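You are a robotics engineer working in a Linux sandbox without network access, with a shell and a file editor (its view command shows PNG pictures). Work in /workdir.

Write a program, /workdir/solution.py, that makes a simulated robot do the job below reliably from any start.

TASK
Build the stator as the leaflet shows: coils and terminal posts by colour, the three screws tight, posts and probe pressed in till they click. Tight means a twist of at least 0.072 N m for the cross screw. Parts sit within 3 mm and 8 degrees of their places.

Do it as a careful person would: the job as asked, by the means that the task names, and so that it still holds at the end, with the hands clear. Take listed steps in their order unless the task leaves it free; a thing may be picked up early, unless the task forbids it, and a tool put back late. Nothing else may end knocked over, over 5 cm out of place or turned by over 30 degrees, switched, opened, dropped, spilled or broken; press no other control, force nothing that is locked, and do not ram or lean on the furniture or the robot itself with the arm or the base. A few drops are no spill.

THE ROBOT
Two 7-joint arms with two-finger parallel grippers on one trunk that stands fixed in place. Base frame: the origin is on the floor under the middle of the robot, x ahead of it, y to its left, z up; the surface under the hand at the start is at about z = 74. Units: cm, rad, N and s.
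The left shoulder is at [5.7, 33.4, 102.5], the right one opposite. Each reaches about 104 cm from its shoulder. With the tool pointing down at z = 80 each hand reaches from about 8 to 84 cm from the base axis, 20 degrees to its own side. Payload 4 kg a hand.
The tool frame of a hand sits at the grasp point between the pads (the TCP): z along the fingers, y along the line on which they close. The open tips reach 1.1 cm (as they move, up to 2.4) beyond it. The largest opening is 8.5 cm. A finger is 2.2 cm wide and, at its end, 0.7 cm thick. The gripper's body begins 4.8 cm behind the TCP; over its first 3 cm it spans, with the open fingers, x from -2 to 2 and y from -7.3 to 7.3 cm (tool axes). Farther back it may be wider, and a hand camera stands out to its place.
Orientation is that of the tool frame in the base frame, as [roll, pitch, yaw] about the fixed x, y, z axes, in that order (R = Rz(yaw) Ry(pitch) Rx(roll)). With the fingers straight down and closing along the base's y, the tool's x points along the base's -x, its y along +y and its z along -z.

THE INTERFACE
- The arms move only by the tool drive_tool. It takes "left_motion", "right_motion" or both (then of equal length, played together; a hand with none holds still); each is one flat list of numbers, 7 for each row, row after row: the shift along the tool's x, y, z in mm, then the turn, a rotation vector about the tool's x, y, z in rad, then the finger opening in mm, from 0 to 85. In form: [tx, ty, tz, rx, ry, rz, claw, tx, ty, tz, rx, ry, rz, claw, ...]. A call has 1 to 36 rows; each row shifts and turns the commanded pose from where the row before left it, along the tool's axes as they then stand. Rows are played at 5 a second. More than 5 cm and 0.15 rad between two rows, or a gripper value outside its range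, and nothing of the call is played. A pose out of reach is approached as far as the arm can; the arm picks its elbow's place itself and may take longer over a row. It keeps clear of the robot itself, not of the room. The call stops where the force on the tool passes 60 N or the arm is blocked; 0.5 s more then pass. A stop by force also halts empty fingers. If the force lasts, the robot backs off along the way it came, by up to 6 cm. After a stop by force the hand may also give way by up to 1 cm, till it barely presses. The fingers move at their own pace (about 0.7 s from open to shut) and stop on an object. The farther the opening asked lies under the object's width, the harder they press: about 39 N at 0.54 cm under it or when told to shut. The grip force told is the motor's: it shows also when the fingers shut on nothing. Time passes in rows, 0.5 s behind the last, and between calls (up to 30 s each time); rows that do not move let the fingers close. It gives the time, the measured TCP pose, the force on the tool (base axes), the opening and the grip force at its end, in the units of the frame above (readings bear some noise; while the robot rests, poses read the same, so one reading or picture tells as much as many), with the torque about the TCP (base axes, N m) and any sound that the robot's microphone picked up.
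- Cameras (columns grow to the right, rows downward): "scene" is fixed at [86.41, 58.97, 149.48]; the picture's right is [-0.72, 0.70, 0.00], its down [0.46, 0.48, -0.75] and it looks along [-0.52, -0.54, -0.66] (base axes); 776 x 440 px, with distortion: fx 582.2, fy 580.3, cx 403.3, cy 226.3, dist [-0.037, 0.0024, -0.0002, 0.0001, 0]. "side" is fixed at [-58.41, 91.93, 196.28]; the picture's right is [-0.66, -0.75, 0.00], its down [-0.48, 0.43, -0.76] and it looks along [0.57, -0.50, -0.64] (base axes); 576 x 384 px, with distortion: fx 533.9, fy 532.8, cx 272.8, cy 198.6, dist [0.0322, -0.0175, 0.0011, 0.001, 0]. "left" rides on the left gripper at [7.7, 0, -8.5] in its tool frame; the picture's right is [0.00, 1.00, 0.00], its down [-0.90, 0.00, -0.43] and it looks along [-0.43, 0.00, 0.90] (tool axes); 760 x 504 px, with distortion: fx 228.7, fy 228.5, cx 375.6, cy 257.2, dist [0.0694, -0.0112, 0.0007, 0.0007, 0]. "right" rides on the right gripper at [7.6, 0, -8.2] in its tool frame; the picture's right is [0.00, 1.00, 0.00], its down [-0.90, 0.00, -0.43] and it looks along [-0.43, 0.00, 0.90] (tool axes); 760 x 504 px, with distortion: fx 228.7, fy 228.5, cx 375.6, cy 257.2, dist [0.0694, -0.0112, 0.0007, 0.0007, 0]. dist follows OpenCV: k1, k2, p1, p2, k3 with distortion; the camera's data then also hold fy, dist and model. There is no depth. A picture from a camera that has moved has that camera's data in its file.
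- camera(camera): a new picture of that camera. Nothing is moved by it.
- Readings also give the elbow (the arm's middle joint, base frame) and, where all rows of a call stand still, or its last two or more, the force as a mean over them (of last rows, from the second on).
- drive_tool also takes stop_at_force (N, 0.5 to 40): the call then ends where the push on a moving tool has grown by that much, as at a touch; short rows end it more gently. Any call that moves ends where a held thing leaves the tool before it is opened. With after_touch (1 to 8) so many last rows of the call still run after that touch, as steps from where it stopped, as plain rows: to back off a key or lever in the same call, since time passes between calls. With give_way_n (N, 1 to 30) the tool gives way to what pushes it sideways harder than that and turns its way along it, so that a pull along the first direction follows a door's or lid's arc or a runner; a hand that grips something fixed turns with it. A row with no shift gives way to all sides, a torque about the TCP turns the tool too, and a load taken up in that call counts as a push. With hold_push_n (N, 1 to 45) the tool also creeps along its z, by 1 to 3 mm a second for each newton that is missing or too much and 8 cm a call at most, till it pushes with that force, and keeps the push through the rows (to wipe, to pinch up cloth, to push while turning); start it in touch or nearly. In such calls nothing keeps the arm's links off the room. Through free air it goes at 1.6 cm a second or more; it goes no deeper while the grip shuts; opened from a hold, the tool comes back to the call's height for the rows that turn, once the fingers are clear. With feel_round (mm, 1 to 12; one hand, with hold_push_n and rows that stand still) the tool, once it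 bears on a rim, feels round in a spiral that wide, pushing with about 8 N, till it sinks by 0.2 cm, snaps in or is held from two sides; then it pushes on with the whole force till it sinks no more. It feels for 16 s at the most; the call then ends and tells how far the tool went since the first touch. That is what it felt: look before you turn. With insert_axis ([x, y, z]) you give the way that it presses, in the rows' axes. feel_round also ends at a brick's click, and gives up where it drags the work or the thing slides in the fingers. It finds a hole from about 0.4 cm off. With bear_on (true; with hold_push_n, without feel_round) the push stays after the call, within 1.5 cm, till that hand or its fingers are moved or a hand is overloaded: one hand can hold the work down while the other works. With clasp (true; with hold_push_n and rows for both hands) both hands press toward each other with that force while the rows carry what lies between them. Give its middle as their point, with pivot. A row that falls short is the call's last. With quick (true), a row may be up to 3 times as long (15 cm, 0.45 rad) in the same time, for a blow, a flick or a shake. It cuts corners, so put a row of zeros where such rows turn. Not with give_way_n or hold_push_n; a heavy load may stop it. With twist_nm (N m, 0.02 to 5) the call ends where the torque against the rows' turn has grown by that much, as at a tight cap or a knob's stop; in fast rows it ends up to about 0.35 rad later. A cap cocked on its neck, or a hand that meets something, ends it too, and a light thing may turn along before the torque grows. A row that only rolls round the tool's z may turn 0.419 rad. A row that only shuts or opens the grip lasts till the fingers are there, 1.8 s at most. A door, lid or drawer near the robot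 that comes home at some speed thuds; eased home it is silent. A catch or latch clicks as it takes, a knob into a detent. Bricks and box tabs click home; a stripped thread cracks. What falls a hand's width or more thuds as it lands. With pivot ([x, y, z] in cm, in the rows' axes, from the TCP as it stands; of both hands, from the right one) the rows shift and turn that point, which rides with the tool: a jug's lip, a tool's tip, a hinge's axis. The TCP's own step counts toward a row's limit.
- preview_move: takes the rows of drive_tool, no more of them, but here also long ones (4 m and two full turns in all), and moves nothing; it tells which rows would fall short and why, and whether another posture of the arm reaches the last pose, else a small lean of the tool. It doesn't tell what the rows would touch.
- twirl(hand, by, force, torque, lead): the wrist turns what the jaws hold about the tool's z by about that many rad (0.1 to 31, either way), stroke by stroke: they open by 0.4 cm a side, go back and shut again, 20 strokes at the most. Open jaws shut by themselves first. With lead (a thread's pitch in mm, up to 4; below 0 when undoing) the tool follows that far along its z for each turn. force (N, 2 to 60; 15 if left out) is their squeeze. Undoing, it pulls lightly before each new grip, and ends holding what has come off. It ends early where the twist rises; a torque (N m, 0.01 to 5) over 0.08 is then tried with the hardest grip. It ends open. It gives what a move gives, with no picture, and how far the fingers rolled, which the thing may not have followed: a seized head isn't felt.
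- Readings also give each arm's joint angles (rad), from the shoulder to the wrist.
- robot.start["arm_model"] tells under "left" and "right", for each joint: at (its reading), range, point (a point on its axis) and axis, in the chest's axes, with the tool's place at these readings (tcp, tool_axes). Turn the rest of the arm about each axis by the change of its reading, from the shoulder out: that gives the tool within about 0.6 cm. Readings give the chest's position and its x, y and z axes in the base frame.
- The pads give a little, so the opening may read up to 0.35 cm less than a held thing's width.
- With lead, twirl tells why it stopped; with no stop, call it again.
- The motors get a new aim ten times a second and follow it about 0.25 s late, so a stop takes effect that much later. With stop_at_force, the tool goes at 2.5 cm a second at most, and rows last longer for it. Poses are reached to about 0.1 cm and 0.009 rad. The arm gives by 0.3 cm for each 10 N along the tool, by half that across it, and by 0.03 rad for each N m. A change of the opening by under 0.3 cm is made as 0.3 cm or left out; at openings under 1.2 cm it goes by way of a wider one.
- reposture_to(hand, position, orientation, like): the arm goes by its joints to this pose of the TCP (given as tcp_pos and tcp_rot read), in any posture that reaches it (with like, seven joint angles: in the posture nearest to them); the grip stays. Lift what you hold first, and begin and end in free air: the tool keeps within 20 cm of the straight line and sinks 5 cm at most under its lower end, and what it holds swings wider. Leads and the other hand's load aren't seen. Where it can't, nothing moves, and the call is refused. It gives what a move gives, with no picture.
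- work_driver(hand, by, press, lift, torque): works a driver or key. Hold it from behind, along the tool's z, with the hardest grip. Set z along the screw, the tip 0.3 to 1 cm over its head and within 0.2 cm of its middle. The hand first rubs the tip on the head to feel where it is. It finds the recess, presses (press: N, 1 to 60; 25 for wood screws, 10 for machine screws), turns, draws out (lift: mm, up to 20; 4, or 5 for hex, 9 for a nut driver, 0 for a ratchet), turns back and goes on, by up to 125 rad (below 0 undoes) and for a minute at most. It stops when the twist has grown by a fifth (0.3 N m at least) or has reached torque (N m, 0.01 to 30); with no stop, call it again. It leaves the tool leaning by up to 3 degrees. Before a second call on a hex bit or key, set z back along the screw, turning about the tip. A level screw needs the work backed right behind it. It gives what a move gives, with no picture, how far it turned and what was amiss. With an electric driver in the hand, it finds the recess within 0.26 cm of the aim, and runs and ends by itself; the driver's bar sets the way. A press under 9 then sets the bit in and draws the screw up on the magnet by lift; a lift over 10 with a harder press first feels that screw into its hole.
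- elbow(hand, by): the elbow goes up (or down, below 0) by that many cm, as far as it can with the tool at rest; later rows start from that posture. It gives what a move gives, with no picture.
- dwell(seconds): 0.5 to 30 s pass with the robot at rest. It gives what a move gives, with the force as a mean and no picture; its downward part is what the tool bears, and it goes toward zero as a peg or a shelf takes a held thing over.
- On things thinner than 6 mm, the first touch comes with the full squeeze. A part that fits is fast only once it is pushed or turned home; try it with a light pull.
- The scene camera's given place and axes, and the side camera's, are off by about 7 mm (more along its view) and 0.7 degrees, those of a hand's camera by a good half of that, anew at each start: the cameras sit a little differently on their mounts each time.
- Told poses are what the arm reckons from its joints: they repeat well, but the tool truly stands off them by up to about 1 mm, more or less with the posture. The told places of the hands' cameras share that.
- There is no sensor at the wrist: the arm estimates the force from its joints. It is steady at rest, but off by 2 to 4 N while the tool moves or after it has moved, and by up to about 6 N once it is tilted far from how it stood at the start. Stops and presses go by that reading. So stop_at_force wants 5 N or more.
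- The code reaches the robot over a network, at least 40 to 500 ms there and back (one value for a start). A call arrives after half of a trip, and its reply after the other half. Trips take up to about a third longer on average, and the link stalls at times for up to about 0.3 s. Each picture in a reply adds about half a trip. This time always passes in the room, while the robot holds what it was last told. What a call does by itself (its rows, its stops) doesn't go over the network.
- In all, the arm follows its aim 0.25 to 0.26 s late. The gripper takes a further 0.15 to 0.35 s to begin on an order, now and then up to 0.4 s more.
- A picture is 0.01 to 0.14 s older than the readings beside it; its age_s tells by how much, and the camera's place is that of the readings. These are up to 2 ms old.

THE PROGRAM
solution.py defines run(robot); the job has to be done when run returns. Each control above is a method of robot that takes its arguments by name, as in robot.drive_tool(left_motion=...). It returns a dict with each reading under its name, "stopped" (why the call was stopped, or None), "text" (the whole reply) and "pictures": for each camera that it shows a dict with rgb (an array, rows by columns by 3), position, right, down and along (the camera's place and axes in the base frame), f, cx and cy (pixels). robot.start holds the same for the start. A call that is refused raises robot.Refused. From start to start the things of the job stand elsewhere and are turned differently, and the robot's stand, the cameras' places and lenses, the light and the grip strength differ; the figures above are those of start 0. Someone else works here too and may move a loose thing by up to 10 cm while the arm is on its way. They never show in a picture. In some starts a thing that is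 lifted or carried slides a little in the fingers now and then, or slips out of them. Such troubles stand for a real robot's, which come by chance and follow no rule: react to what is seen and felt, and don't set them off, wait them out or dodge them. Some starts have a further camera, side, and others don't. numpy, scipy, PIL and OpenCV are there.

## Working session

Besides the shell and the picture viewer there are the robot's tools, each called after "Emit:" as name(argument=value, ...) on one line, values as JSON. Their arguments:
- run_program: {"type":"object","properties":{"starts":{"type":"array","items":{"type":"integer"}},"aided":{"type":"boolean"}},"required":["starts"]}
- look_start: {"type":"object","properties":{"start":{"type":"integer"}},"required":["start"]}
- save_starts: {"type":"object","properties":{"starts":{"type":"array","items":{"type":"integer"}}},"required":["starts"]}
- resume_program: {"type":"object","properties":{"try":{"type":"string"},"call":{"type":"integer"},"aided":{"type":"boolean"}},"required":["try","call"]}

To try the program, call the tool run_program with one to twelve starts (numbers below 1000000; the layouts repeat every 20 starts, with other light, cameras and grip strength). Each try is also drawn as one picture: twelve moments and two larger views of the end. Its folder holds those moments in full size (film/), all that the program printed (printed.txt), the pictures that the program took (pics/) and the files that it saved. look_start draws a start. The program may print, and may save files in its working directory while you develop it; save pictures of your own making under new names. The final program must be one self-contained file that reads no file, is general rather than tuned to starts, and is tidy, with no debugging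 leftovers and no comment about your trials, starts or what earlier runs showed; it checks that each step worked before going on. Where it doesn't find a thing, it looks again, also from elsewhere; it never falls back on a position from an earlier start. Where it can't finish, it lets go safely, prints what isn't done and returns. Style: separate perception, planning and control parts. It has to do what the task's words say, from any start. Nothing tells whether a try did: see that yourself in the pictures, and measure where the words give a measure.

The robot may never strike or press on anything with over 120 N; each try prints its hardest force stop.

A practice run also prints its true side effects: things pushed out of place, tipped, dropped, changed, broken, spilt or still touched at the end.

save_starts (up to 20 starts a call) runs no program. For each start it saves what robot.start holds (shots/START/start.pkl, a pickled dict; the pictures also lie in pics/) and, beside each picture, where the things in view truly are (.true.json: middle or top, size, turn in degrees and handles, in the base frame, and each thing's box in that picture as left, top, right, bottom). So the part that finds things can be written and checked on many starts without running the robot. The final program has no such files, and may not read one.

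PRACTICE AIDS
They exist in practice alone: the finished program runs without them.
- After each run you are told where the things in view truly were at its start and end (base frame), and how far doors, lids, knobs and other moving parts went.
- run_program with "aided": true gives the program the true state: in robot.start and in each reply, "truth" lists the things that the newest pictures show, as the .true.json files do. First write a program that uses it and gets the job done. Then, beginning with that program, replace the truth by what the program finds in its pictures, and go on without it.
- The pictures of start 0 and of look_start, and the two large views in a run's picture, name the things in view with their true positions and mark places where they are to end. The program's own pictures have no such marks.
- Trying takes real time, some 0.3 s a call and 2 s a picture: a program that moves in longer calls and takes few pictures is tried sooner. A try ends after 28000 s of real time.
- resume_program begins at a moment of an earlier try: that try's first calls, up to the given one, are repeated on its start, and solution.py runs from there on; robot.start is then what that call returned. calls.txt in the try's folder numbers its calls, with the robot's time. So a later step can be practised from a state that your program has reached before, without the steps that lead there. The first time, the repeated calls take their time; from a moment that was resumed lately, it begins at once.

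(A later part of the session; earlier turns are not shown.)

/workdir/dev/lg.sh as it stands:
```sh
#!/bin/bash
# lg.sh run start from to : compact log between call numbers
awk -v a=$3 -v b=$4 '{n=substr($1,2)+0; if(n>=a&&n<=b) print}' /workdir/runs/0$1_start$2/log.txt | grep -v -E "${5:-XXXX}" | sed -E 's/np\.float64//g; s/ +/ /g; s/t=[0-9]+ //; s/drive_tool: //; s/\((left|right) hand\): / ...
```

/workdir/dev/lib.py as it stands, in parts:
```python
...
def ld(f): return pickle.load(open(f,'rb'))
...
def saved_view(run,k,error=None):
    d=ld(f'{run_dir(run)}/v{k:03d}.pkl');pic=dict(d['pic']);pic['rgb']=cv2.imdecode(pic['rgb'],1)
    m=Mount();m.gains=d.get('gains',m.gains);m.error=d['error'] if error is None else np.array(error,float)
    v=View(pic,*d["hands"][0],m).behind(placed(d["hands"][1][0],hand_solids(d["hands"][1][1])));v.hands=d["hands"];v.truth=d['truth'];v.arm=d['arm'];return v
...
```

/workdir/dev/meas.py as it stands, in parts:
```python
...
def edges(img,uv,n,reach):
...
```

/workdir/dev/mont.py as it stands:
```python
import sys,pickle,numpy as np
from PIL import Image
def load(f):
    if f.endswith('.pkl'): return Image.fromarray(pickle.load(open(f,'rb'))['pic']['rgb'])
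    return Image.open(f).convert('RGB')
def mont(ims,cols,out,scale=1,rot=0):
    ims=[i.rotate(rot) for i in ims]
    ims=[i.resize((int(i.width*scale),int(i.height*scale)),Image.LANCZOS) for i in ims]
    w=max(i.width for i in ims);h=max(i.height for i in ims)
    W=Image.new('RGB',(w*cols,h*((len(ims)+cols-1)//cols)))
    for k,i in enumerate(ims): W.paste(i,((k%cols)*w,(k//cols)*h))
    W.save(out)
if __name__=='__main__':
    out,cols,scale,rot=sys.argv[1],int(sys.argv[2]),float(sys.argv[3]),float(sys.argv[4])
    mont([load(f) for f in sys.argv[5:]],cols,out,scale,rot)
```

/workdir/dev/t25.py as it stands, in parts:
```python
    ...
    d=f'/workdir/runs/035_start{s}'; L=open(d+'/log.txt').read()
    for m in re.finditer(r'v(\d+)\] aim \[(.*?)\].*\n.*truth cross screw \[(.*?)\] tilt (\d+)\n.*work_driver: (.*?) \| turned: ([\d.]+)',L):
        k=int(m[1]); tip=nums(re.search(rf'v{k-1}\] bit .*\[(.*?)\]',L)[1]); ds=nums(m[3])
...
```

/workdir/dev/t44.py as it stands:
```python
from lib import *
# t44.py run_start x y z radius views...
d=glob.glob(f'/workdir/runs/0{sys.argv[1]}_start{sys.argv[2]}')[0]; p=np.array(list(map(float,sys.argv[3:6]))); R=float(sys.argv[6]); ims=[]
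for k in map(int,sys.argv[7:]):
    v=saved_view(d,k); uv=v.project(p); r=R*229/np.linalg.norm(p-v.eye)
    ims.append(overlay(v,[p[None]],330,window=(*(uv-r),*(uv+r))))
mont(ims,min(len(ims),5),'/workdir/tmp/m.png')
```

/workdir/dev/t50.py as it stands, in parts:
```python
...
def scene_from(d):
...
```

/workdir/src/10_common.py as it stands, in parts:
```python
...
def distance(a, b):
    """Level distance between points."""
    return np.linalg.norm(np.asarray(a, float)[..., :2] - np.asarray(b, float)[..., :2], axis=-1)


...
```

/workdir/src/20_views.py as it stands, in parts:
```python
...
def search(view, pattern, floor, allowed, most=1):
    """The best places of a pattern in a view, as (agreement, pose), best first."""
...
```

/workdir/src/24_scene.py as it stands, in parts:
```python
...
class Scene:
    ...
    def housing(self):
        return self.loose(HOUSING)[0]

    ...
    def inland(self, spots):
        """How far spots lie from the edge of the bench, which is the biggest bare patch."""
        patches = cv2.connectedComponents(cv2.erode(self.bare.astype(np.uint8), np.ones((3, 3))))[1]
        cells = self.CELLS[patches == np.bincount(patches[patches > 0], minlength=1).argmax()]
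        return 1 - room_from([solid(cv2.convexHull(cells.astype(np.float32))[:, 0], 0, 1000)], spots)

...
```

```bash
cd /workdir && grep -h calibrated runs/041_start*/log.txt runs/038_start*/log.txt | sed -E 's/ +/ /g; s/\[[0-9]+ t=[0-9]+ v[0-9]+\] calibrated//' | cut -c1-100 | paste - - | sed -E 's/ -?[0-9]+\.[0-9]{5,}//g'; cd dev; python - <<'EOF'
from lib import *
for k in (36,39,41,43,45,47,49,51):
    v=saved_view('/workdir/runs/041_start42',k)
    print(k,v.tool[:3,3],v.tool[:3,0],[(t['centre'],t['yaw']) for t in v.truth if t['name']=='cross screw' and distance(t['centre'],v.tool[:3,3])<3])
EOF
cat ../runs/041_start42/hops.txt | sed -n '/^20[0-9]/,/^26[0-9]/p' | head -20; grep -n "" ../runs/041_start42/calls.txt | sed -n 208,222p | cut -c1-200
```

```text
 right [ 0.42 0.04 0.01 -0.01 0. -0.01] [50.25 2.42 73.98] 3	 left [ 0.08 0.08 -0.02 0. -0.01 -0. ] [50.15 2.43 74.18] 3
 right [ 0.19 0.29 -0.16 -0.01 -0. 0.01] [29.38 4.19 74.3 ] 3	 left [ 0.29 0.1 -0.04 -0.01 0. 0. ] [29.41 4.2 74.31] 3
 right [-0.42 0.32 -0.5 -0. -0. 0. ] [35.36 -6.04 74.06] 3	 left [ 0.01 0.08 -0.08 0. -0. 0.01] [35.42 -6.06 74.06] 3
 right [ 0.08 -0.14 -0.05 -0.01 -0.01 -0. ] [48.21 1.69 73.99] 3	 left [ 0.28 -0.05 -0.62 -0.01 -0. -0. ] [48.33 1.77 73.96] 3
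 right [-0.36 -0.07 0.47 -0. 0. -0. ] [67.59 -3.01 74.09] 3	 left [ 0.66 -0.17 -0.89 -0. 0. -0. ] [67.66 -3.06 73.96] 3
 right [ 0.2 0.25 -0.41 -0.01 0.01 -0. ] [56.82 1.61 74.04] 3	 left [ 0.01 -0.11 -0.77 -0. 0. -0. ] [57.07 1.61 73.89] 3
 right [-0.17 -0.42 -0.26 -0.01 0.01 -0. ] [57.49 -9.85 74.06] 3	 left [ 0.29 -0.34 0.55 -0.01 0. -0. ] [57.6 -9.95 74.06] 3
 right [ 0.3 -0.31 -0.43 -0.01 0. -0. ] [62.66 6.9 74.16] 3	 left [ 0.33 0.57 -0.58 -0.01 0. -0. ] [62.7 6.83 74. ] 3
 right [ 0.29 0.36 0.19 -0.01 -0. 0.01] [41.15 1.17 74.05] 3	 left [ 0.04 0.17 0.4 -0.01 0.01 0. ] [41.04 1.22 74.12] 3
 right [-0.04 0.24 -0.09 -0.01 0. 0. ] [57.42 10.53 74.11] 3	 left [ 0.13 0.15 -0.06 -0. 0. 0. ] [57.37 10.5 74.13] 3
 right [ 0.05 -0.3 -0.28 -0.01 0.01 0. ] [58.06 13.19 74.24] 3	 left [ 0.22 -0.21 0.78 -0.01 -0. -0. ] [57.86 13.15 74.1 ] 3
 right [ 0.04 0.24 -0.05 0.01 0.01 0. ] [41.95 -9.05 74.06] 3	 left [ 0.29 -0.03 -0.17 -0. 0.01 0. ] [42.09 -8.94 74.04] 3
 right [ 0.05 0.27 -0.36 -0.01 0. 0. ] [41.04 1.28 74.05] 3	 left [ 0.07 -0.03 0.87 -0.01 0. 0. ] [41.05 1.35 73.99] 3
 right [-0.1 0.02 0.09 -0.01 0. 0.01] [57.4 10.5 74.11] 3	 left [-0.03 -0.32 -0.44 -0.01 0. -0. ] [57.48 10.39 73.97] 3
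 right [ 0.04 -0.13 0.37 -0.01 0. -0. ] [58.1 13.26 74.03] 3	 left [ 0.04 0.2 -0.15 -0.01 0.01 0. ] [58.16 13.23 73.94] 3
 right [-0.26 -0.22 -0.77 -0.01 -0. -0. ] [42.04 -9. 74.17] 3	 left [ 0.09 0.4 -0.09 -0.01 0.01 0.01] [41.95 -9.06 74.23] 3
 right [ 0.1 -0.48 -0.11 -0. -0. -0.01] [34.17 9.28 74.14] 3	 left [ 0.11 0.23 0.32 -0. 0. -0.01] [34.02 9.12 74.05] 3
 right [-0.03 -0.17 -0.23 0. -0. -0. ] [56.91 2.27 74.03] 3	 left [-0.32 -0.35 -0.25 -0.01 -0. -0.02] [56.91 2.16 74.07] 3
 right [ 0.27 0.3 0.08 -0.01 0.01 -0. ] [68.71 7.66 74.03] 3	 left [-0.33 -0.08 -0.51 -0. 0. -0. ] [68.63 7.69 74.01] 3
 right [ 0.1 0.07 -0.21 -0. 0. 0. ] [52.05 8.28 74.03] 3	 left [ 0.28 0. 0.28 -0.01 0. -0.01] [51.93 8.25 74.04] 3
 right [-0.1 -0.03 0.05 -0.01 -0. 0. ] [42.61 3.56 74.12] 3	 left [ 0.19 -0.63 0.15 0. 0. -0. ] [42.66 3.71 74.01] 3
 right [ 0.31 0.16 -0.19 -0. 0. 0. ] [41.57 5.34 74.08] 3	 left [-0.07 0.49 0.21 -0.01 -0. 0. ] [41.53 5.38 74.08] 3
 right [-0.14 0.02 0.8 -0.01 0. -0.01] [58.92 3.5 74.18] 3	 left [ 0.36 0.02 -0.31 -0.01 0. -0.01] [58.88 3.46 74.09] 3
 right [ 0.1 -0.18 -0.55 -0. 0. 0. ] [37.12 -8.29 74.12] 3	 left [ 0.11 0.17 0.12 -0.01 0. -0. ] [37.07 -8.23 74.12] 3
36 [ 66.843 -10.673  84.449] [-0.658  0.753  0.002] [([67.6, -11.4, 74.3], 71.0)]
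39 [51.155 -6.302 84.645] [ 0.905 -0.425 -0.003] [([50.4, -5.9, 74.3], -107.0)]
41 [40.911 -1.02  84.663] [ 1.    -0.001 -0.003] [([40.2, -1.0, 74.3], -80.0)]
43 [40.932 -1.005 84.587] [ 1.    -0.001 -0.004] [([40.0, -1.0, 74.3], -80.0)]
45 [40.93  -1.07  84.604] [ 1.    -0.002 -0.003] [([40.1, -1.0, 74.3], -80.0)]
47 [40.899 -0.991 84.63 ] [ 1.    -0.003 -0.003] [([40.2, -1.0, 74.3], -80.0)]
49 [40.955 -0.995 84.653] [ 1.    -0.001 -0.006] [([40.1, -1.0, 74.3], -80.0)]
51 [40.906 -0.986 84.607] [ 1.    -0.     0.002] [([40.1, -1.0, 74.3], -80.0)]
201 3.3 0.82 0.01 None [51.19 -6.31 84.65]
210 5.2 1.04 0.02 screw [ 51.04 -12.14  87.09]
211 1.5 0.23 0.02 screw [ 50.97 -13.27  87.56]
213 4.7 1.12 0.05 None [ 51.05 -11.05  99.01]
222 4.7 1.25 0.1 None [ 33.99  46.97 105.07]
223 2.6 0.41 0.0 screw [55.48 -4.63 87.61]
224 3.3 0.83 0.0 screw [40.91 -0.97 84.54]
231 4.1 1.1 0.03 None [53.98 13.16 94.23]
234 4.0 1.11 0.01 None [40.93 -1.02 84.65]
246 5.0 0.84 0.03 screw [49.34 -9.22 86.56]
247 2.1 0.44 0.02 screw [ 51.05 -13.34  87.61]
249 4.3 1.14 0.04 None [ 51.02 -11.01  99.09]
256 4.6 1.23 0.08 None [ 33.96  47.03 104.99]
257 2.5 0.42 0.01 screw [55.46 -4.66 87.6 ]
258 3.3 0.82 0.0 screw [40.9  -0.94 84.66]
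266 4.2 1.1 0.03 None [53.99 13.19 94.21]
208:208 468.5 s drive_tool
209:209 470.0 s drive_tool
210:210 475.2 s reposture_to
211:211 476.7 s reposture_to
212:212 477.8 s drive_tool
213:213 482.5 s reposture_to
214:214 483.6 s drive_tool
215:215 486.3 s drive_tool
216:216 487.2 s drive_tool
217:217 488.1 s drive_tool
218:218 489.6 s drive_tool
219:219 491.1 s drive_tool
220:220 493.0 s drive_tool
221:221 494.3 s drive_tool
222:222 499.0 s reposture_to
```

```bash
cd /workdir && W=170 dev/lg.sh 41 43 420 500 | head -40; echo; W=170 dev/lg.sh 41 43 625 900 "stopped in row" | head -60
```

```text
[425 v74] stopped in row 10 the force on the tool changed by as much as was asked | 
[426 v74] gripped True -0.07 0.88 [1.6 0.3 0.3]
[429 v74] LOST in drive_tool screw [53.1 5.33 81.96] [0.0, 1.6]
[429 v74] SETBACK screw 2 the screw has got away
[432 v75] searched screw [54. 0. 74.04] [(array([48.86, 5.07, 74.37]), (0.93)), (array([50.9 , 9.93, 74.38]), (0.73))]
[437 v77] pick screw left [48.89 5.06 74.37] 0.88 [0.07 0.09 0.42 1.05] 0
[443 v77] stopped in row 9 the force on the tool changed by as much as was asked | 
[444 v77] gripped True -0.1 0.4 [0.3 0. 2.4]
[453 v77] taker gap 0.88 [ 0.6 -1.2 0.8] [1.1 2.6 4.2]
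[458 v78] housing [-0.18 -0.06 0.04] [-0. -0.01]
[460 v78] stopped in row 16 the force on the tool changed by as much as was asked | 
[460 v78] inserted [ 0.02 0.01 -0.16] [-0.7 -1.2 2.3]
[467 v78] stopped in row 15 the force on the tool changed by as much as was asked | 
[467 v78] head at screw -0.1 [-0.7 -2.1 1.5] 0.71
[468 v78] CHECKPOINT next: screw 3
[476 v79] stopped in row 12 the force on the tool changed by as much as was asked | 
[477 v79] dragged screw [51.28 9.27 75.04] 0.49 [-2.95 -0.52 0. ] [-2.94 -0.56 0.4 ] [-0.7 -2.3 -0.3]
[484 v81] pick screw left [49.46 9.15 74.37] 0.91 [0.17 0.02 0.42 0.99] 0
[489 v81] stopped in row 10 the force on the tool changed by as much as was asked | 
[490 v81] gripped True -0.08 0.4 [ 1.5 -0.4 1.4]
[492 v81] LOST in drive_tool screw [49.43 9.23 82.33] [0.0, 0.0]
[492 v81] SETBACK screw 3 the screw has got away
[495 v82] searched screw [54. 14. 74.04] [(array([46.01, 6.96, 74.38]), (0.8))]
[500 v84] pick screw left [46.03 6.95 74.38] 0.91 [0.04 0.02 0.42 1.05] 0

[630 v97] bit -0.01 1.0 [ 0.17 0.01 16.09] 2.92
[632 v97] LOST in reposture_to screwdriver [ 41.08 -27.13 89.58] [2.12, 4.04]
[632 v97] SETBACK tightening screw 2 the screwdriver has got away
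[633 v97] None | heard: thud
[635 v98] searched screwdriver [ 40. -28. 74.04] []
[639 v99] searched screwdriver [ 54. -28. 74.04] []
[641 v100] searched screwdriver [ 40. -14. 74.04] []
[643 v101] searched screwdriver [ 40. -42. 74.04] []
[645 v102] searched screwdriver [ 26. -28. 74.04] []
[647 v103] searched screwdriver [ 54. -14. 74.04] []
[649 v104] searched screwdriver [ 54. -42. 74.04] []
[651 v105] searched screwdriver [ 26. -14. 74.04] []
[656 v107] searched screwdriver [ 26. -42. 74.04] []
[658 v108] searched screwdriver [ 68. -28. 74.04] []
[660 v109] searched screwdriver [40. 0. 74.04] []
[662 v110] searched screwdriver [ 40. -56. 74.04] []
[664 v111] searched screwdriver [ 68. -14. 74.04] [(array([ 59.78, -44.82, 75.24]), (0.56))]
[668 v113] searched screwdriver [ 68. -42. 74.04] []
[670 v114] searched screwdriver [ 54. -56. 74.04] []
[672 v115] searched screwdriver [ 68. -56. 74.04] []
[674 v116] searched screwdriver [ 82. -42. 74.04] [(array([ 60.01, -44.05, 75.18]), (0.69))]
[678 v118] searched screwdriver [ 82. -56. 74.04] []
[680 v119] searched screwdriver [ 54. -70. 74.04] []
[682 v120] searched screwdriver [ 68. -70. 74.04] []
[684 v121] searched screwdriver [ 82. -28. 74.04] []
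[686 v122] searched screwdriver [ 82. -70. 74.04] []
[689 v123] searched screwdriver [ 26. -56. 74.04] []
[691 v124] searched screwdriver [ 82. -14. 74.04] []
[694 v125] searched screwdriver [54. 0. 74.04] []
[696 v126] searched screwdriver [68. 0. 74.04] []
[698 v127] searched screwdriver [ 54. -42. 74.04] []
[700 v128] searched screwdriver [ 68. -42. 74.04] []
[702 v129] searched screwdriver [26. 0. 74.04] []
[705 v130] searched screwdriver [54. 14. 74.04] []
[708 v131] searched screwdriver [ 54. -56. 74.04] [(array([ 48.16, -67.29, 75.21]), (0.55))]
[711 v132] NOT THERE screwdriver [ 48.16 -67.29 75.21]
[713 v133] searched screwdriver [ 54. -70. 74.04] []
[715 v134] searched screwdriver [ 40. -56. 74.04] []
[717 v135] searched screwdriver [ 68. -70. 74.04] []
[719 v136] searched screwdriver [ 68. -56. 74.04] []
[721 v137] searched screwdriver [ 26. -56. 74.04] []
[723 v138] searched screwdriver [ 40. -42. 74.04] []
[725 v139] searched screwdriver [ 26. -42. 74.04] []
[727 v140] searched screwdriver [ 82. -70. 74.04] []
[729 v141] searched screwdriver [ 82. -56. 74.04] []
[731 v142] searched screwdriver [40. 14. 74.04] []
[734 v143] searched screwdriver [68. 14. 74.04] []
[736 v144] searched screwdriver [26. 14. 74.04] []
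[739 v145] searched screwdriver [ 54. -28. 74.04] []
[741 v146] searched screwdriver [ 40. -28. 74.04] []
[743 v147] searched screwdriver [ 82. -42. 74.04] []
[745 v148] searched screwdriver [ 68. -28. 74.04] []
[747 v149] searched screwdriver [ 26. -28. 74.04] []
[750 v150] searched screwdriver [54. 28. 74.04] []
[752 v151] searched screwdriver [40. 28. 74.04] []
[755 v152] searched screwdriver [ 54. -70. 74.04] []
[757 v153] searched screwdriver [ 82. -28. 74.04] [(array([ 59.95, -45.2 , 75.25]), (0.67))]
[762 v155] searched screwdriver [68. 28. 74.04] []
[765 v156] searched screwdriver [82. 28. 74.04] []
[768 v157] searched screwdriver [ 54. -14. 74.04] []
```

```bash
cd /workdir && cat > dev/t56.py <<'EOF'
from lib import *
# t56.py run start name from to : truth track of a thing
d=glob.glob(f'/workdir/runs/0{sys.argv[1]}_start{sys.argv[2]}')[0]; last=None
for k in range(int(sys.argv[4]),int(sys.argv[5])+1):
    try: x=ld(f'{d}/v{k:03d}.pkl')
    except: break
    ts=[(t['centre'],t['yaw'],t['tilt']) for t in x['truth'] or [] if sys.argv[3] in t['name']]
    if ts and ts!=last: print(k,x['call'],ts); last=ts
EOF
cd dev; echo 43; python t56.py 41 43 screwdriver 95 400 | head -20; echo 40;  python t56.py 41 40 screwdriver 58 400 | head -20; echo 41;  python t56.py 41 41 screwdriver 48 400 | head; echo 36;  python t56.py 41 36 "red stator" 15 100 | head; echo 39;  python t56.py 41 39 screwdriver 118 200 | head -20
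```

```text
43
95 612 [([33.7, -21.4, 86.8], -121.0, 87)]
96 615 [([39.8, -14.7, 94.9], -119.0, 87)]
97 630 [([33.5, -20.7, 87.3], -169.0, 87)]
40
59 420 [([35.6, -41.2, 75.5], -16.0, 0)]
60 450 [([42.0, -17.4, 87.2], -78.0, 87)]
61 455 [([56.5, -15.6, 75.6], -165.0, 79)]
65 489 [([52.6, 22.7, 87.2], -34.0, 86)]
66 491 [([47.6, 3.3, 94.8], -65.0, 86)]
67 501 [([59.1, 2.2, 87.2], -82.0, 89)]
68 506 [([58.3, 0.9, 86.4], -96.0, 90)]
69 508 [([48.0, 1.8, 94.8], -96.0, 90)]
70 519 [([58.8, 0.6, 87.2], -148.0, 90)]
71 524 [([58.1, 1.0, 86.4], -134.0, 90)]
72 527 [([48.1, 1.7, 94.7], -133.0, 90)]
73 538 [([53.5, 12.1, 87.1], 86.0, 91)]
74 543 [([54.0, 13.0, 86.6], 87.0, 91)]
75 545 [([46.5, 1.0, 94.8], 87.0, 91)]
76 556 [([57.2, 8.4, 87.2], -177.0, 91)]
77 563 [([56.0, 9.1, 86.5], -167.0, 91)]
78 565 [([48.2, 1.6, 94.7], 177.0, 91)]
79 578 [([58.1, 0.0, 87.1], 117.0, 92)]
80 583 [([58.1, 1.0, 86.6], 115.0, 92)]
81 588 [([45.0, -5.0, 76.8], 15.0, 65)]
41
49 347 [([47.8, -27.3, 75.5], -1.0, 0)]
50 376 [([50.0, -9.2, 87.2], -79.0, 87)]
36
15 40 [([48.9, 2.6, 77.1], 75.0, 0), ([69.3, 32.6, 77.1], -166.0, 0)]
16 49 [([48.9, 2.6, 77.1], 75.0, 0), ([66.5, -0.1, 86.4], 111.0, 0)]
17 58 [([48.9, 2.6, 77.1], 75.0, 0), ([66.4, -0.1, 78.4], 111.0, 0)]
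19 74 [([70.9, -3.2, 1.4], -39.0, 90), ([66.4, -0.1, 78.4], 111.0, 0)]
39
118 664 [([51.5, -6.8, 87.2], -167.0, 86)]
119 666 [([64.5, 1.4, 94.9], -101.0, 88)]
120 678 [([55.1, -0.4, 75.3], -7.0, 79)]
123 704 [([46.5, -12.6, 75.3], -54.0, 79)]
124 731 [([50.4, -9.1, 87.2], -10.0, 87)]
125 734 [([67.4, 11.3, 94.9], 17.0, 87)]
126 747 [([63.6, 22.7, 87.2], -157.0, 87)]
127 749 [([66.5, 10.9, 94.9], -157.0, 87)]
128 762 [([64.0, 23.7, 87.2], 86.0, 87)]
129 767 [([72.4, 10.3, 75.5], 79.0, 65)]
132 783 [([72.3, 10.2, 75.5], 79.0, 67)]
134 797 [([72.3, 10.2, 75.5], 80.0, 69)]
136 810 [([72.3, 10.2, 75.5], 80.0, 70)]
140 838 [([72.3, 10.2, 75.5], 79.0, 69)]
146 876 [([72.4, 10.2, 75.5], 79.0, 66)]
149 893 [([72.3, 10.2, 75.5], 79.0, 67)]
151 907 [([72.3, 10.3, 75.5], 79.0, 68)]
153 919 [([72.4, 10.4, 75.5], 79.0, 67)]
155 934 [([72.3, 10.3, 75.5], 80.0, 70)]
157 946 [([72.3, 10.4, 75.5], 79.0, 70)]
```

```bash
cd /workdir && for s in 34 38 40; do echo == $s; grep -E "bit |aim|work_driver|truth cross screw|CHECKPOINT next: (tight|lay)|SETBACK tight" runs/041_start$s/log.txt | awk '/CHECKPOINT next: tightening screw 1/{on=1} on' | sed -E 's/ +/ /g; s/t=[0-9]+ v[0-9]+//; s/lean ([0-9.]+) \[.*/lean \1/; s/work_driver: //; s/truth cross screw//; s/\((left|right) hand\): //' | cut -c1-130 | awk '/bit |CHECK|SETB/{printf "\n"} {sub(/^\[[0-9]+ \] */,""); printf "%s | ", $0}' | cut -c1-420; echo; done
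```

```text
== 34

CHECKPOINT next: tightening screw 1 | 
bit 0.03 0.95 [-0.4 0.04 16.08] 2.89 | aim [29.53 -4.55 82.91] lean 0.0 | [ 0. 0.02 -0.08] tilt 0 | None | turned: 8.255 | None | turned: 14.259 | the twist has grown | turned: 12.758 | the twist has grown | turned: 0.087 | 
CHECKPOINT next: tightening screw 2 | 
SETBACK tightening screw 2 the screwdriver has got away | 
bit -0.05 0.94 [ 0.05 0.02 16.02] 2.92 | aim [ 36. -12.14 82.87] lean 0.7 | [ 0.03 -0.02 -0.06] tilt 0 | None | turned: 13.369 | None | turned: 14.277 | the twist has grown | turned: 11.03 | the twist has grown | turned: 0.087 | 
CHECKPOINT next: tightening screw 3 | 
bit -0.04 1.0 [-0.5 -0.06 15.98] 2.92 | aim [40.1 -2.2 82.92] lean 0.3 | [-0.01 0.04 -0.07] tilt 0 | 
the bit has left its recess | turned: 2.985 | 
bit 0.03 1.0 [-0.68 -0.06 16. ] 2.92 | aim [40.06 -2.16 82.77] lean 0.1 | [ 0. 0.04 -0.15] tilt 0 | 
the bit has left its recess | turned: 2.985 | 
bit -0.04 1.0 [-0.68 -0.05 15.95] 2.92 | aim [40.05 -2.17 82.81] lean 0.1 | [ 0.03 0.02 -0.16] tilt 0 | 
the bit has slid off the head | turned: 0.646 | 
SETBACK tightening screw 3 the screwdriver has got away | 
bit 0.01 1.0 [-0.03 0.03 16.13] 2.92 | aim [40.07 -2.2 82.76] lean 0.1 | [ 0.01 0.04 -0.15] tilt 0 | None | turned: 13.718 | None | turned: 14.277 | the twist has grown | turned: 7.54 | the twist has grown | turned: 0.0 | 
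CHECKPOINT next: laying the screwdriver down | 

== 38

CHECKPOINT next: tightening screw 1 | 
SETBACK tightening screw 1 the screwdriver has got away | 
SETBACK tightening screw 1 the screwdriver has got away | 
bit 0.12 0.99 [-0.27 0.1 16.22] 3.15 | aim [ 52.24 -12.76 82.91] lean 0.2 | [ 0.11 -0.08 -0.06] tilt 0 | 
the bit has slid off the head | turned: 0.628 | 
bit 0.0 1.0 [-0.29 0.08 16.22] 3.15 | aim [ 52.32 -12.86 82.85] lean 0.2 | [-0.01 -0.11 -0.08] tilt 0 | 
the bit has slid off the head | turned: 0.0 | 
bit 0.0 1.0 [-0.29 0.05 16.22] 3.15 | aim [ 52.31 -12.9 82.93] lean 0.3 | [-0.02 -0.04 -0.1 ] tilt 0 | None | turned: 13.369 | None | turned: 14.259 | the twist has grown | turned: 11.013 | the twist has grown | turned: 0.0 | 
CHECKPOINT next: tightening screw 2 | 
bit -0.03 0.92 [-0.54 0.04 16.19] 3.15 | aim [ 62.24 -13.66 82.86] lean 0.1 | [-0.08 -0.11 -0.09] tilt 0 | 
the bit has left its recess | turned: 0.646 | 
bit -0.02 0.99 [-0.53 0.03 16.17] 3.15 | aim [ 62.22 -13.73 82.89] lean 0.2 | [-0.11 -0.08 -0.08] tilt 0 | 
the bit has slid off the head | turned: 0.0 | 
bit 0.01 0.96 [-0.52 0.04 16.18] 3.15 | aim [ 62.24 -13.7 82.79] lean 0.1 | [-0.07 -0.07 -0.07] tilt 0 | 
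the bit has slid off the head | turned: 0.611 | 
bit -0.04 1.0 [-0.5 -0.01 16.14] 3.15 | aim [ 62.28 -13.7 82.88] lean 0.1 | [-0.12 -0.08 -0.08] tilt 0 | 
the bit has slid off the head | turned: 0.087 | 
bit 0.02 0.94 [-0.49 -0.01 16.16] 3.15 | aim [ 62.24 -13.75 82.9 ] lean 0.4 | [-0.05 -0.08 -0.07] tilt 0 | 
the bit has left its recess | turned: 0.925 | 
bit -0.01 1.0 [-0.54 0.01 16.15] 3.15 | aim [ 62.31 -13.73 82.87] lean 0.3 | [-0.11 -0.05 -0.06] tilt 0 | 
the bit has slid off the head | turned: 0.0 | 
bit -0.01 0.85 [-0.5 -0.02 16.15] 3.15 | aim [ 62.14 -13.66 82.79] lean 0.1 | [-0.05 -0.08 -0.06] tilt 0 | 
the bit has slid off the head | turned: 2.147 | 
bit 0.03 1.0 [-0.55 0.02 16.17] 3.15 | aim [ 62.27 -13.73 82.84] lean 0.1 | [-0.11 -0.06 -0.17] tilt 0 | 
the bit has slid off the head | turned: 0.0 | 
SETBACK tightening screw 2 the screw doesn't get tight | 
bit 0.04 1.0 [-0.36 0.12 16.12] 3.15 | 
SETBACK tightening screw 2 the screwdriver has got away | 
bit 0.0 0.97 [-0.29 0.28 16.18] 3.15 | aim [ 62.22 -13.57 82.83] lean 0.4 | [-0.11 -0.1 -0.18] tilt 0 | None | turned: 13.369 | None | turned: 14.277 | the twist has grown | turned: 7.557 | the twist has grown | turned: 0.087 | 
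CHECKPOINT next: tightening screw 3 | 
bit -0.03 1.0 [-0.49 0.06 16.14] 3.15 | aim [57.92 -3.77 82.88] lean 0.1 | [-0.03 -0.03 -0.08] tilt 0 | None | turned: 11.432 | None | turned: 14.259 | the twist has grown | turned: 13.195 | the twist has grown | turned: 0.087 | 
CHECKPOINT next: laying the screwdriver down | 

== 40

CHECKPOINT next: tightening screw 1 | 
bit -0.03 1.0 [-0.08 0.03 16.14] 2.91 | 
SETBACK tightening screw 1 the screwdriver has got away | 
bit 0.0 1.0 [-0.19 1.63 16.04] 3.48 | aim [46.98 2.3 82.94] lean 0.2 | [ 0.1 -0.1 -0.12] tilt 0 | 
the bit has found no recess | turned: 6.493 | 
bit -0.2 0.87 [-0.92 0.08 15.91] 3.17 | 
bit -0.05 0.98 [-0.89 0.07 15.83] 3.17 | aim [47.03 2.12 82.83] lean 0.4 | [ 0.09 -0.07 -0.2 ] tilt 0 | 
the bit has found no recess | turned: 0.0 | 
bit 0.01 0.97 [-1.11 0.12 15.83] 3.17 | 
bit 0.0 0.98 [-1.1 0.09 15.79] 3.17 | aim [47.12 2.17 82.85] lean 0.3 | [ 0.09 -0.06 -0.19] tilt 0 | 
the bit has left its recess | turned: 0.733 | 
bit 0.03 1.0 [-1.27 0.11 15.81] 3.17 | 
bit 0.02 1.0 [-1.26 0.14 15.78] 3.12 | aim [47.16 2.18 82.76] lean 0.6 | [ 0.03 -0.04 -0.19] tilt 0 | 
the bit has slid off the head | turned: 0.0 | 
bit 0.03 0.9 [-1.24 0.08 15.82] 3.12 | 
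bit -0.01 0.91 [-1.22 0.08 15.75] 3.12 | aim [47.05 2.17 82.83] lean 0.1 | [ 0.13 -0.03 -0.17] tilt 0 | 
the bit has left its recess | turned: 0.611 | 
bit 0.05 1.0 [-1.47 0.14 15.78] 3.12 | 
bit 0.02 1.0 [-1.44 0.13 15.73] 3.12 | 
SETBACK tightening screw 1 the screwdriver has got away | 
SETBACK tightening screw 1 the screwdriver couldn't be picked up | 
SETBACK tightening screw 1 no screwdriver is to be seen | 
```

```bash
cd /workdir && cat > dev/t57.py <<'EOF'
import glob,re,numpy as np
np.set_printoptions(precision=2,suppress=True,linewidth=170)
rows=[];st=[]
for f in sorted(glob.glob('/workdir/runs/03[678]_start*/log.txt')+glob.glob('/workdir/runs/04[1-9]_start*/log.txt')):
    cur=None;prev=None;fresh=True
    for l in open(f):
        if 'taker gap' in l: fresh=True
        m=re.search(r'\] bit (\S+) (\S+) \[(.*?)\] (\S+)',l)
        if m:
            b=[*map(float,m[3].split()),float(m[4])]
            if prev is not None and abs(prev[0])>=.8: st.append((prev[0],b[0]))
            prev=b; bit=b
        if '] aim ' in l:
            prev=None
            cur=dict(f=f.split('/')[3],bit=bit,lean=float(re.search(r'lean (\S+)',l)[1]),res=[],fresh=fresh,err=None); rows.append(cur); fresh=False
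        m=re.search(r'truth cross screw \[(.*?)\]',l)
        if m and cur and not cur['res'] and cur['err'] is None: cur['err']=list(map(float,m[1].split()))
        m=re.search(r'work_driver: (.*?) \|.*turned: (\S+)',l)
        if m and cur: cur['res'].append((m[1],float(m[2])))
rows=[r for r in rows if r['res'] and abs(r['bit'][2]-16)<.6]
ok=np.array([('twist' in r['res'][-1][0]) for r in rows]); first=np.array([r['res'][0][0]=='None' or 'twist' in r['res'][0][0] for r in rows])
off=np.array([np.hypot(*r['bit'][:2]) for r in rows]); x=np.array([r['bit'][0] for r in rows]); lean=np.array([r['lean'] for r in rows]); gap=np.array([r['bit'][3] for r in rows]); fresh=np.array([r['fresh'] for r in rows])
print(len(rows),ok.mean(),first.mean())
def tab(name,v,edges):
    print(name,' '.join(f"[{a},{b}):{ok[m].sum()}/{m.sum()}" for a,b in zip(edges,edges[1:]) for m in [(v>=a)&(v<b)]))
tab('off',off,[0,.15,.25,.35,.45,.55,.7,1,3]); tab('x',x,[-3,-.7,-.5,-.3,-.1,.1,.3,3]); tab('lean',lean,[0,1,3,5,20]); tab('gap',gap,[2.5,2.95,3.05,3.2,4])
e=np.array([np.hypot(*r['err'][:2]) if r['err'] else -1 for r in rows]); tab('err',e,[-2,0,.05,.1,.15,.3])
ez=np.array([r['err'][2] if r['err'] else -1 for r in rows]); tab('errz',ez,[-.9,-.3,-.2,-.1,0,.1,.5])
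print('fresh',np.array([r['bit'][0] for r in rows if r['fresh']]),ok[fresh].mean())
print('fresh gap',np.array([r['bit'][3] for r in rows if r['fresh']]))
print('straighten',st)
from collections import Counter
print(Counter(r['res'][-1][0][-25:] for r in rows))
EOF
python dev/t57.py
```

```text
120 0.38333333333333336 0.43333333333333335
off [0,0.15):9/18 [0.15,0.25):12/30 [0.25,0.35):4/14 [0.35,0.45):8/17 [0.45,0.55):7/18 [0.55,0.7):5/15 [0.7,1):1/4 [1,3):0/4
x [-3,-0.7):0/5 [-0.7,-0.5):5/17 [-0.5,-0.3):13/29 [-0.3,-0.1):16/41 [-0.1,0.1):9/17 [0.1,0.3):1/7 [0.3,3):2/4
lean [0,1):43/103 [1,3):1/6 [3,5):0/0 [5,20):2/11
gap [2.5,2.95):36/83 [2.95,3.05):2/3 [3.05,3.2):7/31 [3.2,4):1/3
err [-2,0):0/0 [0,0.05):13/18 [0.05,0.1):6/18 [0.1,0.15):9/36 [0.15,0.3):18/48
errz [-0.9,-0.3):3/5 [-0.3,-0.2):7/10 [-0.2,-0.1):9/30 [-0.1,0):18/53 [0,0.1):8/19 [0.1,0.5):1/3
fresh [ 0.04 -0.27 -0.21  0.11 -0.33 -0.34 -0.1  -0.12  0.01  0.09 -0.24 -0.42 -0.33 -0.16  0.17  0.08 -0.21 -0.4   0.05 -0.03 -0.07 -0.21  0.07  0.04  0.15 -0.27 -0.29 -0.24
 -0.15 -0.2  -0.11 -0.19  0.19] 0.42424242424242425
fresh gap [2.88 2.92 3.15 2.92 3.15 2.93 2.92 2.92 2.9  2.88 2.92 2.88 2.88 2.92 2.92 3.16 3.28 2.89 2.92 2.92 2.95 3.   2.92 2.92 3.   3.15 3.15 2.88 3.16 3.16 2.91 3.48 2.92]
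straighten [(-1.01, -0.03), (-1.49, -0.41), (-1.28, -0.69), (-1.43, -0.41), (-1.05, -0.38), (-1.08, -0.37), (-1.62, -0.77), (-1.38, -0.08), (-1.03, -0.19), (-1.25, -0.38), (1.23, 0.45), (-1.29, -0.02), (-1.6, -0.24), (-1.1, -0.47), (-0.94, -0.15), (12.08, 12.23), (12.23, 12.16), (12.16, 12.02), (12.02, 12.23), (12.23, -0.07), (-1.35, -0.46), (-1.64, -1.59), (-1.59, 0.04), (-0.99, -0.91), (0.93, -0.04), (-0.92, -0.89), (-1.11, -1.1), (-1.27, -1.26), (-1.24, -1.22), (-1.47, -1.44), (0.94, 0.79), (0.9, 0.46)]
Counter({'the twist has grown': 46, 'bit has slid off the head': 31, 'e bit has left its recess': 23, 'e bit has found no recess': 17, 'ely and follows no thread': 3})
```

```bash
cd /workdir && cat > dev/t58.py <<'EOF'
from t50 import *
import re
names={'screwdriver':'screwdriver','coil':'stator coil','ring':'ring','screw':'cross screw','post':'post','probe':'probe'}
want=sys.argv[1]
for d in sorted(glob.glob('/workdir/runs/03[5-8]_start*')+glob.glob('/workdir/runs/04[1-9]_start*')):
    if not glob.glob(d+'/cp_*.pkl'): continue
    try: sc=scene_from(d)
    except Exception as e: continue
    test=False
    for l in open(d+'/log.txt'):
        if 'TEST DROP' in l and '[' in l[20:]: test=True
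        m=re.search(r'v(\d+)\].*LOST in \S+ (.*?) \[(.*?)\]',l)
        if not m: continue
        was,test=test,False
        if m[2].split()[-1]!=want: continue
        p=np.array(m[3].split(),float); k=int(m[1]); nm=names[want]; col=m[2].split()[0] if ' ' in m[2] else ''
        old=[t['centre'] for j in range(max(k-6,1),k+1) for t in ld(f'{d}/v{j:03d}.pkl')['truth'] or [] if nm in t['name'] and ('driver' in t['name'])==(want=='screwdriver')]+[t.middle for t in sc.things if t.kind.name==m[2]]*(want=='screw')
        got=None
        for j in range(k+1,k+14):
            try: tr=ld(f'{d}/v{j:03d}.pkl')['truth'] or []
            except: break
            c=[t for t in tr if nm in t['name'] and col in t['name'] and ('driver' in t['name'])==(want=='screwdriver') and all(distance(t['centre'],o)>.5 for o in old)]
            if c: got=min(c,key=lambda t:distance(t['centre'],p)); break
        print(d[-11:],'test' if was else 'REAL',p.round(0),'inland',round(float(sc.inland(p))),'hous',round(distance(p,sc.housing.middle)),'->',got and (np.round(np.array(got['centre'])[:2]-p[:2]),got['centre'][2],got['tilt'],round(float(sc.inland(np.array(got['centre']))))))
EOF
cd dev; python t58.py screwdriver; echo; python t58.py ring
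```

```text
035_start18 REAL [ 44. -19.  94.] inland 11 hous 16 -> None
036_start15 REAL [ 45. -15. 100.] inland 22 hous 17 -> (array([-9.,  5.]), 75.2, 101, 13)
/036_start4 REAL [49. -9. 93.] inland 31 hous 24 -> (array([-3., -2.]), 75.6, 79, 28)
/036_start8 REAL [ 46. -12.  89.] inland 23 hous 16 -> (array([9., 8.]), 75.1, 158, 32)
038_start28 REAL [ 41. -23.  98.] inland 18 hous 27 -> (array([-1.,  9.]), 74.8, 173, 17)
038_start28 REAL [ 46. -15.  88.] inland 23 hous 19 -> (array([-10.,  -1.]), 75.3, 79, 13)
038_start28 REAL [ 36.  22. 100.] inland 14 hous 19 -> (array([ 2., -6.]), 75.9, 98, 16)
041_start34 test [26.  2. 94.] inland 8 hous 13 -> (array([0., 7.]), 75.5, 22, 8)
041_start34 test [49. -6. 94.] inland 31 hous 13 -> (array([-5., -9.]), 75.5, 0, 26)
041_start35 test [55. 12. 94.] inland 32 hous 13 -> (array([6., 5.]), 75.5, 0, 31)
041_start37 test [64. 14. 88.] inland 31 hous 15 -> (array([-18.,  -0.]), 75.8, 65, 13)
041_start37 test [51. 26. 93.] inland 18 hous 26 -> (array([-7., -0.]), 75.5, 0, 11)
041_start37 test [65. 16. 88.] inland 32 hous 16 -> (array([2., 7.]), 75.5, 65, 34)
041_start37 REAL [63. 24. 95.] inland 30 hous 24 -> (array([-15.,   9.]), 75.5, 0, 16)
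041_start37 test [58. 18. 83.] inland 25 hous 16 -> (array([-0., -0.]), 75.9, 4, 25)
041_start37 REAL [57. 20. 89.] inland 24 hous 18 -> (array([5., 9.]), 75.3, 79, 29)
041_start38 test [ 50. -24.  86.] inland 17 hous 16 -> (array([1., 6.]), 75.5, 0, 17)
041_start38 test [ 49. -17.  86.] inland 16 hous 12 -> (array([  4., -13.]), 75.2, 101, 20)
041_start38 test [59.  8. 90.] inland 26 hous 18 -> (array([-14.,  11.]), 75.3, 79, 12)
041_start39 test [62. -1. 94.] inland 29 hous 8 -> (array([-6.,  1.]), 75.3, 79, 22)
041_start39 test [67. 15. 92.] inland 33 hous 9 -> (array([ 5., -5.]), 75.5, 65, 28)
041_start39 test [55. 18. 88.] inland 22 hous 13 -> (array([-8., -7.]), 75.5, 0, 14)
041_start40 test [ 44. -12.  90.] inland 21 hous 14 -> (array([12., -4.]), 75.6, 79, 34)
041_start40 test [52.  1. 92.] inland 29 hous 11 -> (array([-7., -6.]), 76.8, 65, 22)
041_start41 test [50. -9. 93.] inland 17 hous 21 -> None
041_start43 REAL [ 41. -27.  90.] inland 13 hous 18 -> None

035_start18 REAL [ 39. -30.  80.] inland 6 hous 27 -> (array([-1.,  0.]), 74.9, 0, 4)
036_start15 REAL [ 36. -22.  82.] inland 13 hous 27 -> (array([-1.,  1.]), 74.9, 0, 12)
041_start32 test [52.  2. 88.] inland 19 hous 2 -> (array([  9., -13.]), 75.0, 179, 28)
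041_start35 test [ 46. -23.  84.] inland 23 hous 25 -> (array([-2.,  4.]), 74.9, 0, 20)
```

```bash
cd /workdir/dev; python t58.py coil; echo; python t58.py screw; python t58.py post; python t58.py probe
```

```text
038_start22 REAL [50. 32. 94.] inland 22 hous 20 -> (array([29.,  0.]), 75.4, 90, 19)
038_start22 REAL [60. 20. 90.] inland 32 hous 7 -> (array([18., 10.]), 76.4, 68, 20)
038_start24 REAL [34. 36. 85.] inland 16 hous 26 -> (array([-3.,  2.]), 77.1, 0, 13)
038_start24 REAL [ 53. -19.  93.] inland 35 hous 34 -> (array([ 19., -14.]), 75.4, 90, 16)
038_start25 REAL [54.  8. 91.] inland 17 hous 7 -> (array([2., 8.]), 75.4, 90, 19)
038_start25 REAL [50. 25. 84.] inland 13 hous 24 -> (array([1., 3.]), 75.4, 90, 13)
038_start25 REAL [50. 28. 82.] inland 13 hous 26 -> (array([ 1., -0.]), 75.4, 90, 14)
038_start25 REAL [49. 18. 82.] inland 12 hous 17 -> (array([5., 4.]), 75.4, 90, 18)
038_start28 REAL [33. 16. 85.] inland 10 hous 16 -> (array([ 13., -13.]), 86.4, 0, 23)
038_start28 REAL [31. 22. 86.] inland 8 hous 21 -> (array([5., 4.]), 75.4, 90, 13)
038_start29 REAL [49. 44. 79.] inland 20 hous 39 -> (array([ 1., -0.]), 75.7, 90, 20)
038_start29 REAL [34. 50. 87.] inland 11 hous 46 -> (array([-42.,   8.]), 1.4, 90, -31)
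041_start32 test [53.  8. 86.] inland 20 hous 6 -> (array([-3.,  6.]), 75.4, 90, 17)
041_start33 test [46. 23. 86.] inland 28 hous 25 -> (array([3., 7.]), 75.4, 90, 31)
041_start33 test [45.  1. 87.] inland 27 hous 16 -> (array([-6., -8.]), 75.4, 90, 21)
041_start36 test [57. 14. 86.] inland 20 hous 20 -> (array([ 14., -18.]), 1.4, 90, 2)
041_start39 test [53. 14. 87.] inland 20 hous 12 -> (array([ 2., -0.]), 76.2, 74, 22)
041_start40 REAL [42.  7. 86.] inland 19 hous 5 -> (array([2., 8.]), 75.4, 90, 21)
041_start40 REAL [44. 19. 79.] inland 21 hous 18 -> (array([-1.,  1.]), 77.1, 0, 20)
041_start41 REAL [51. 32. 85.] inland 18 hous 22 -> (array([6., 0.]), 77.1, 0, 24)
041_start41 test [57. 32. 88.] inland 24 hous 21 -> (array([-11.,  -2.]), 75.4, 90, 13)
041_start43 REAL [38.  6. 79.] inland 10 hous 16 -> (array([  2., -17.]), 86.4, 0, 11)
041_start43 REAL [ 46. -11.  87.] inland 18 hous 4 -> (array([ 7., -6.]), 75.4, 90, 24)
041_start43 REAL [60.  5. 83.] inland 32 hous 23 -> (array([0., 3.]), 75.4, 90, 32)
041_start43 REAL [60.  8. 84.] inland 32 hous 25 -> (array([  1., -21.]), 75.4, 90, 34)
041_start43 REAL [51. 15. 85.] inland 23 hous 26 -> (array([-2.,  8.]), 75.4, 90, 21)

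035_start19 REAL [41. 11. 91.] inland 8 hous 22 -> (array([ 3., -9.]), 74.3, 81, 11)
/035_start5 REAL [ 50. -24. 102.] inland 13 hous 28 -> (array([-1., -2.]), 74.3, 81, 12)
/035_start7 REAL [ 62. -21.  82.] inland 34 hous 31 -> None
036_start14 REAL [ 42. -32.  82.] inland 24 hous 27 -> (array([-4.,  8.]), 74.3, 81, 20)
/036_start9 REAL [54. 11. 92.] inland 31 hous 14 -> (array([-7.,  2.]), 74.3, 81, 24)
038_start24 REAL [ 50. -21.  87.] inland 32 hous 35 -> (array([14.,  7.]), 74.3, 81, 24)
038_start28 REAL [58. 22. 97.] inland 35 hous 24 -> (array([ -2., -18.]), 74.3, 81, 34)
038_start31 REAL [31. -6. 82.] inland 8 hous 6 -> (array([-1.,  0.]), 80.7, 5, 8)
041_start35 test [ 48. -14.  86.] inland 25 hous 16 -> (array([-2., -1.]), 74.3, 81, 23)
041_start35 test [ 47. -21.  83.] inland 24 hous 23 -> (array([-7.,  6.]), 74.3, 81, 17)
041_start38 test [ 49. -24.  80.] inland 16 hous 16 -> (array([-3.,  1.]), 74.3, 81, 13)
041_start40 test [60. 19. 82.] inland 33 hous 26 -> (array([-3., -1.]), 74.3, 81, 35)
041_start40 REAL [ 47. -14.  87.] inland 24 hous 16 -> (array([ 2., -2.]), 74.3, 81, 26)
041_start42 test [47. -9. 88.] inland 19 hous 25 -> (array([4., 3.]), 74.3, 81, 22)
041_start42 test [ 47. -11.  88.] inland 19 hous 27 -> (array([ 3., -3.]), 74.3, 81, 22)
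041_start43 test [49.  1. 86.] inland 21 hous 12 -> None
041_start43 REAL [53.  5. 82.] inland 25 hous 18 -> (array([-4.,  4.]), 74.3, 81, 21)
041_start43 REAL [49.  9. 82.] inland 21 hous 20 -> (array([-3., -2.]), 74.3, 81, 18)
038_start28 REAL [ 67. -28.  83.] inland 26 hous 40 -> (array([1., 1.]), 74.7, 90, 25)
041_start37 REAL [ 51. -35.  77.] inland 18 hous 37 -> (array([ 1., -0.]), 74.7, 90, 19)
038_start25 REAL [ 81. -27.  87.] inland 24 hous 38 -> (array([-0.,  1.]), 74.7, 91, 24)
041_start38 test [58. 11. 86.] inland 25 hous 21 -> (array([ 3., -3.]), 74.7, 91, 28)
```

```bash
cd /workdir && W=150 dev/lg.sh 41 39 765 860 "stopped in row" | head -24; W=150 dev/lg.sh 41 39 1040 1110 "stopped in row" | head; echo; W=150 dev/lg.sh 41 40 584 760 "stopped in row" | grep -v "\[\]$" | head -20; W=150 dev/lg.sh 41 40 451 492 "stopped in row";  cd dev; python t44.py 41 39 72.3 10.2 75.5 13 129 132 134; cp ../tmp/m.png ../tmp/m1.png; python t44.py 41 40 45 -5 76.8 13 81 82 83 84 85; python -c "
from mont import mont
from PIL import Image
mont([Image.open('/workdir/tmp/m1.png'),Image.open('/workdir/tmp/m.png')],1,'/workdir/tmp/m.png')"
```

```text
[767 v129] searched screwdriver [68. 14. 74.] [(array([72.07, 10.24, 75.14]), (0.86))]
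[780 v131] dragged screwdriver [72.06 10.2 75.16] -0.06 [-0. -3. 0.] [-0.06 -2.97 -0.3 ] [ 1.5 2.2 -2.6]
[781 v131] None | left hand out of reach, approached as far as the arm can: row 5 (row 5: joint 4 at its end (1 is at the shoulder); short by 0.9 cm a
[793 v133] dragged screwdriver [72.05 10.24 75.14] -0.04 [-0. -3. 0.] [-0.06 -2.92 -0.23] [ 1.4 1.1 -2.4]
[794 v133] None | left hand out of reach, approached as far as the arm can: row 5 (row 5: joint 4 at its end (1 is at the shoulder); short by 1.7 cm a
[806 v135] dragged screwdriver [71.99 10.27 75.16] -0.07 [ 0.52 -2.95 0. ] [ 0.42 -2.98 -0.26] [ 0. 1.5 -1.9]
[807 v135] None | left hand out of reach, approached as far as the arm can: row 3 (row 3: joint 4 at its end (1 is at the shoulder); short by 0.9 cm a
[821 v137] dragged screwdriver [71.98 10.17 75.16] -0.07 [-0. -3. 0.] [ 0.02 -2.91 -0.31] [ 0.1 2.8 -0.4]
[822 v137] None | left hand out of reach, approached as far as the arm can: row 5 (row 5: joint 4 at its end (1 is at the shoulder); short by 1.7 cm a
[834 v139] dragged screwdriver [71.94 10.25 75.14] -0.05 [ 0.52 -2.95 0. ] [ 0.55 -3. -0.22] [ 1. 3.2 -1.2]
[835 v139] None | left hand out of reach, approached as far as the arm can: row 3 (row 3: joint 4 at its end (1 is at the shoulder); short by 0.9 cm a
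[848 v141] dragged screwdriver [72. 10.26 75.16] -0.08 [ 0.52 -2.95 0. ] [ 0.49 -2.96 -0.36] [-1.1 -0.8 -1.4]
[849 v141] None | left hand out of reach, approached as far as the arm can: row 4 (row 4: joint 4 at its end (1 is at the shoulder); short by 1.7 cm a
[1046 v173] dragged screwdriver [71.64 14.06 75.15] -0.52 [0. 3. 0.] [ 0.03 3.04 -0.53] [ 0.2 0.1 -0.2]
[1058 v175] dragged screwdriver [71.43 16.49 75.12] -0.42 [-0.52 2.95 0. ] [-0.53 2.78 -0.51] [ 1.7 -0.4 1.2]
[1064 v177] pick screwdriver left [70.99 19.13 75.16] 0.74 [0.08 0. 2.72 5.68] 0
[1071 v177] gripped True -0.04 2.52 [0. 1.3 1.8]
[1082 v177] taker gap 3.16 [ 2.7 1.7 -1.7] [-3.4 -0.6 -1.9]
[1092 v178] bit -0.05 0.97 [-0.2 0.06 16.07] 3.16
[1094 v179] housing [-0.1 0.06 0.11] [-0.03 0.02]
[1095 v179] aim [67.06 11.3 82.89] lean 10.4 [ 0.64 1.01 0.1 0.41 -0.09 1.53 -2.18]
[1095 v179] truth cross screw [ 0.06 -0.19 -0.22] tilt 0
[1096 v179] work_driver: the bit has slid off the head | turned: 0.0

[584 v80] TEST DROP screwdriver [56.22 1.02 88.29]
[585 v80] LOST in drive_tool screwdriver [51.68 0.56 92.02] [4.63, 3.72]
[585 v80] SETBACK tightening screw 1 the screwdriver has got away
[720 v130] searched screwdriver [ 82. -56. 74.12] [(array([ 64.26, -61.58, 75.32]), (0.63))]
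[723 v131] NOT THERE screwdriver [ 64.26 -61.58 75.32]
[753 v146] searched screwdriver [ 26. -42. 74.12] [(array([ 42.27, -60.36, 75.32]), (0.55))]
[756 v147] NOT THERE screwdriver [ 42.27 -60.36 75.32]
[451 v60] TEST DROP screwdriver [ 43.74 -13.4 89.08]
[452 v60] LOST in drive_tool screwdriver [ 44.42 -11.85 89.76] [4.39, 4.08]
[452 v60] SETBACK tightening screw 1 the screwdriver has got away
[455 v61] searched screwdriver [ 40. -14. 74.12] []
[457 v62] searched screwdriver [ 54. -14. 74.12] [(array([ 56.37, -15.36, 75.27]), (0.67))]
[464 v64] pick screwdriver right [ 56.44 -15.28 75.3 ] 0.72 [0.11 0. 2.72 0.03] 0
[470 v64] gripped True -0.16 2.55 [ 0.8 -2.1 0.5]
[481 v64] taker gap 3.56 [-1.8 3.1 1.1] [-2.1 -6.5 -1.1]
[489 v65] bit 0.0 1.0 [-0.19 1.63 16.04] 3.48
[491 v66] housing [0. 0.05 0. ] [-0.05 0.03]
```

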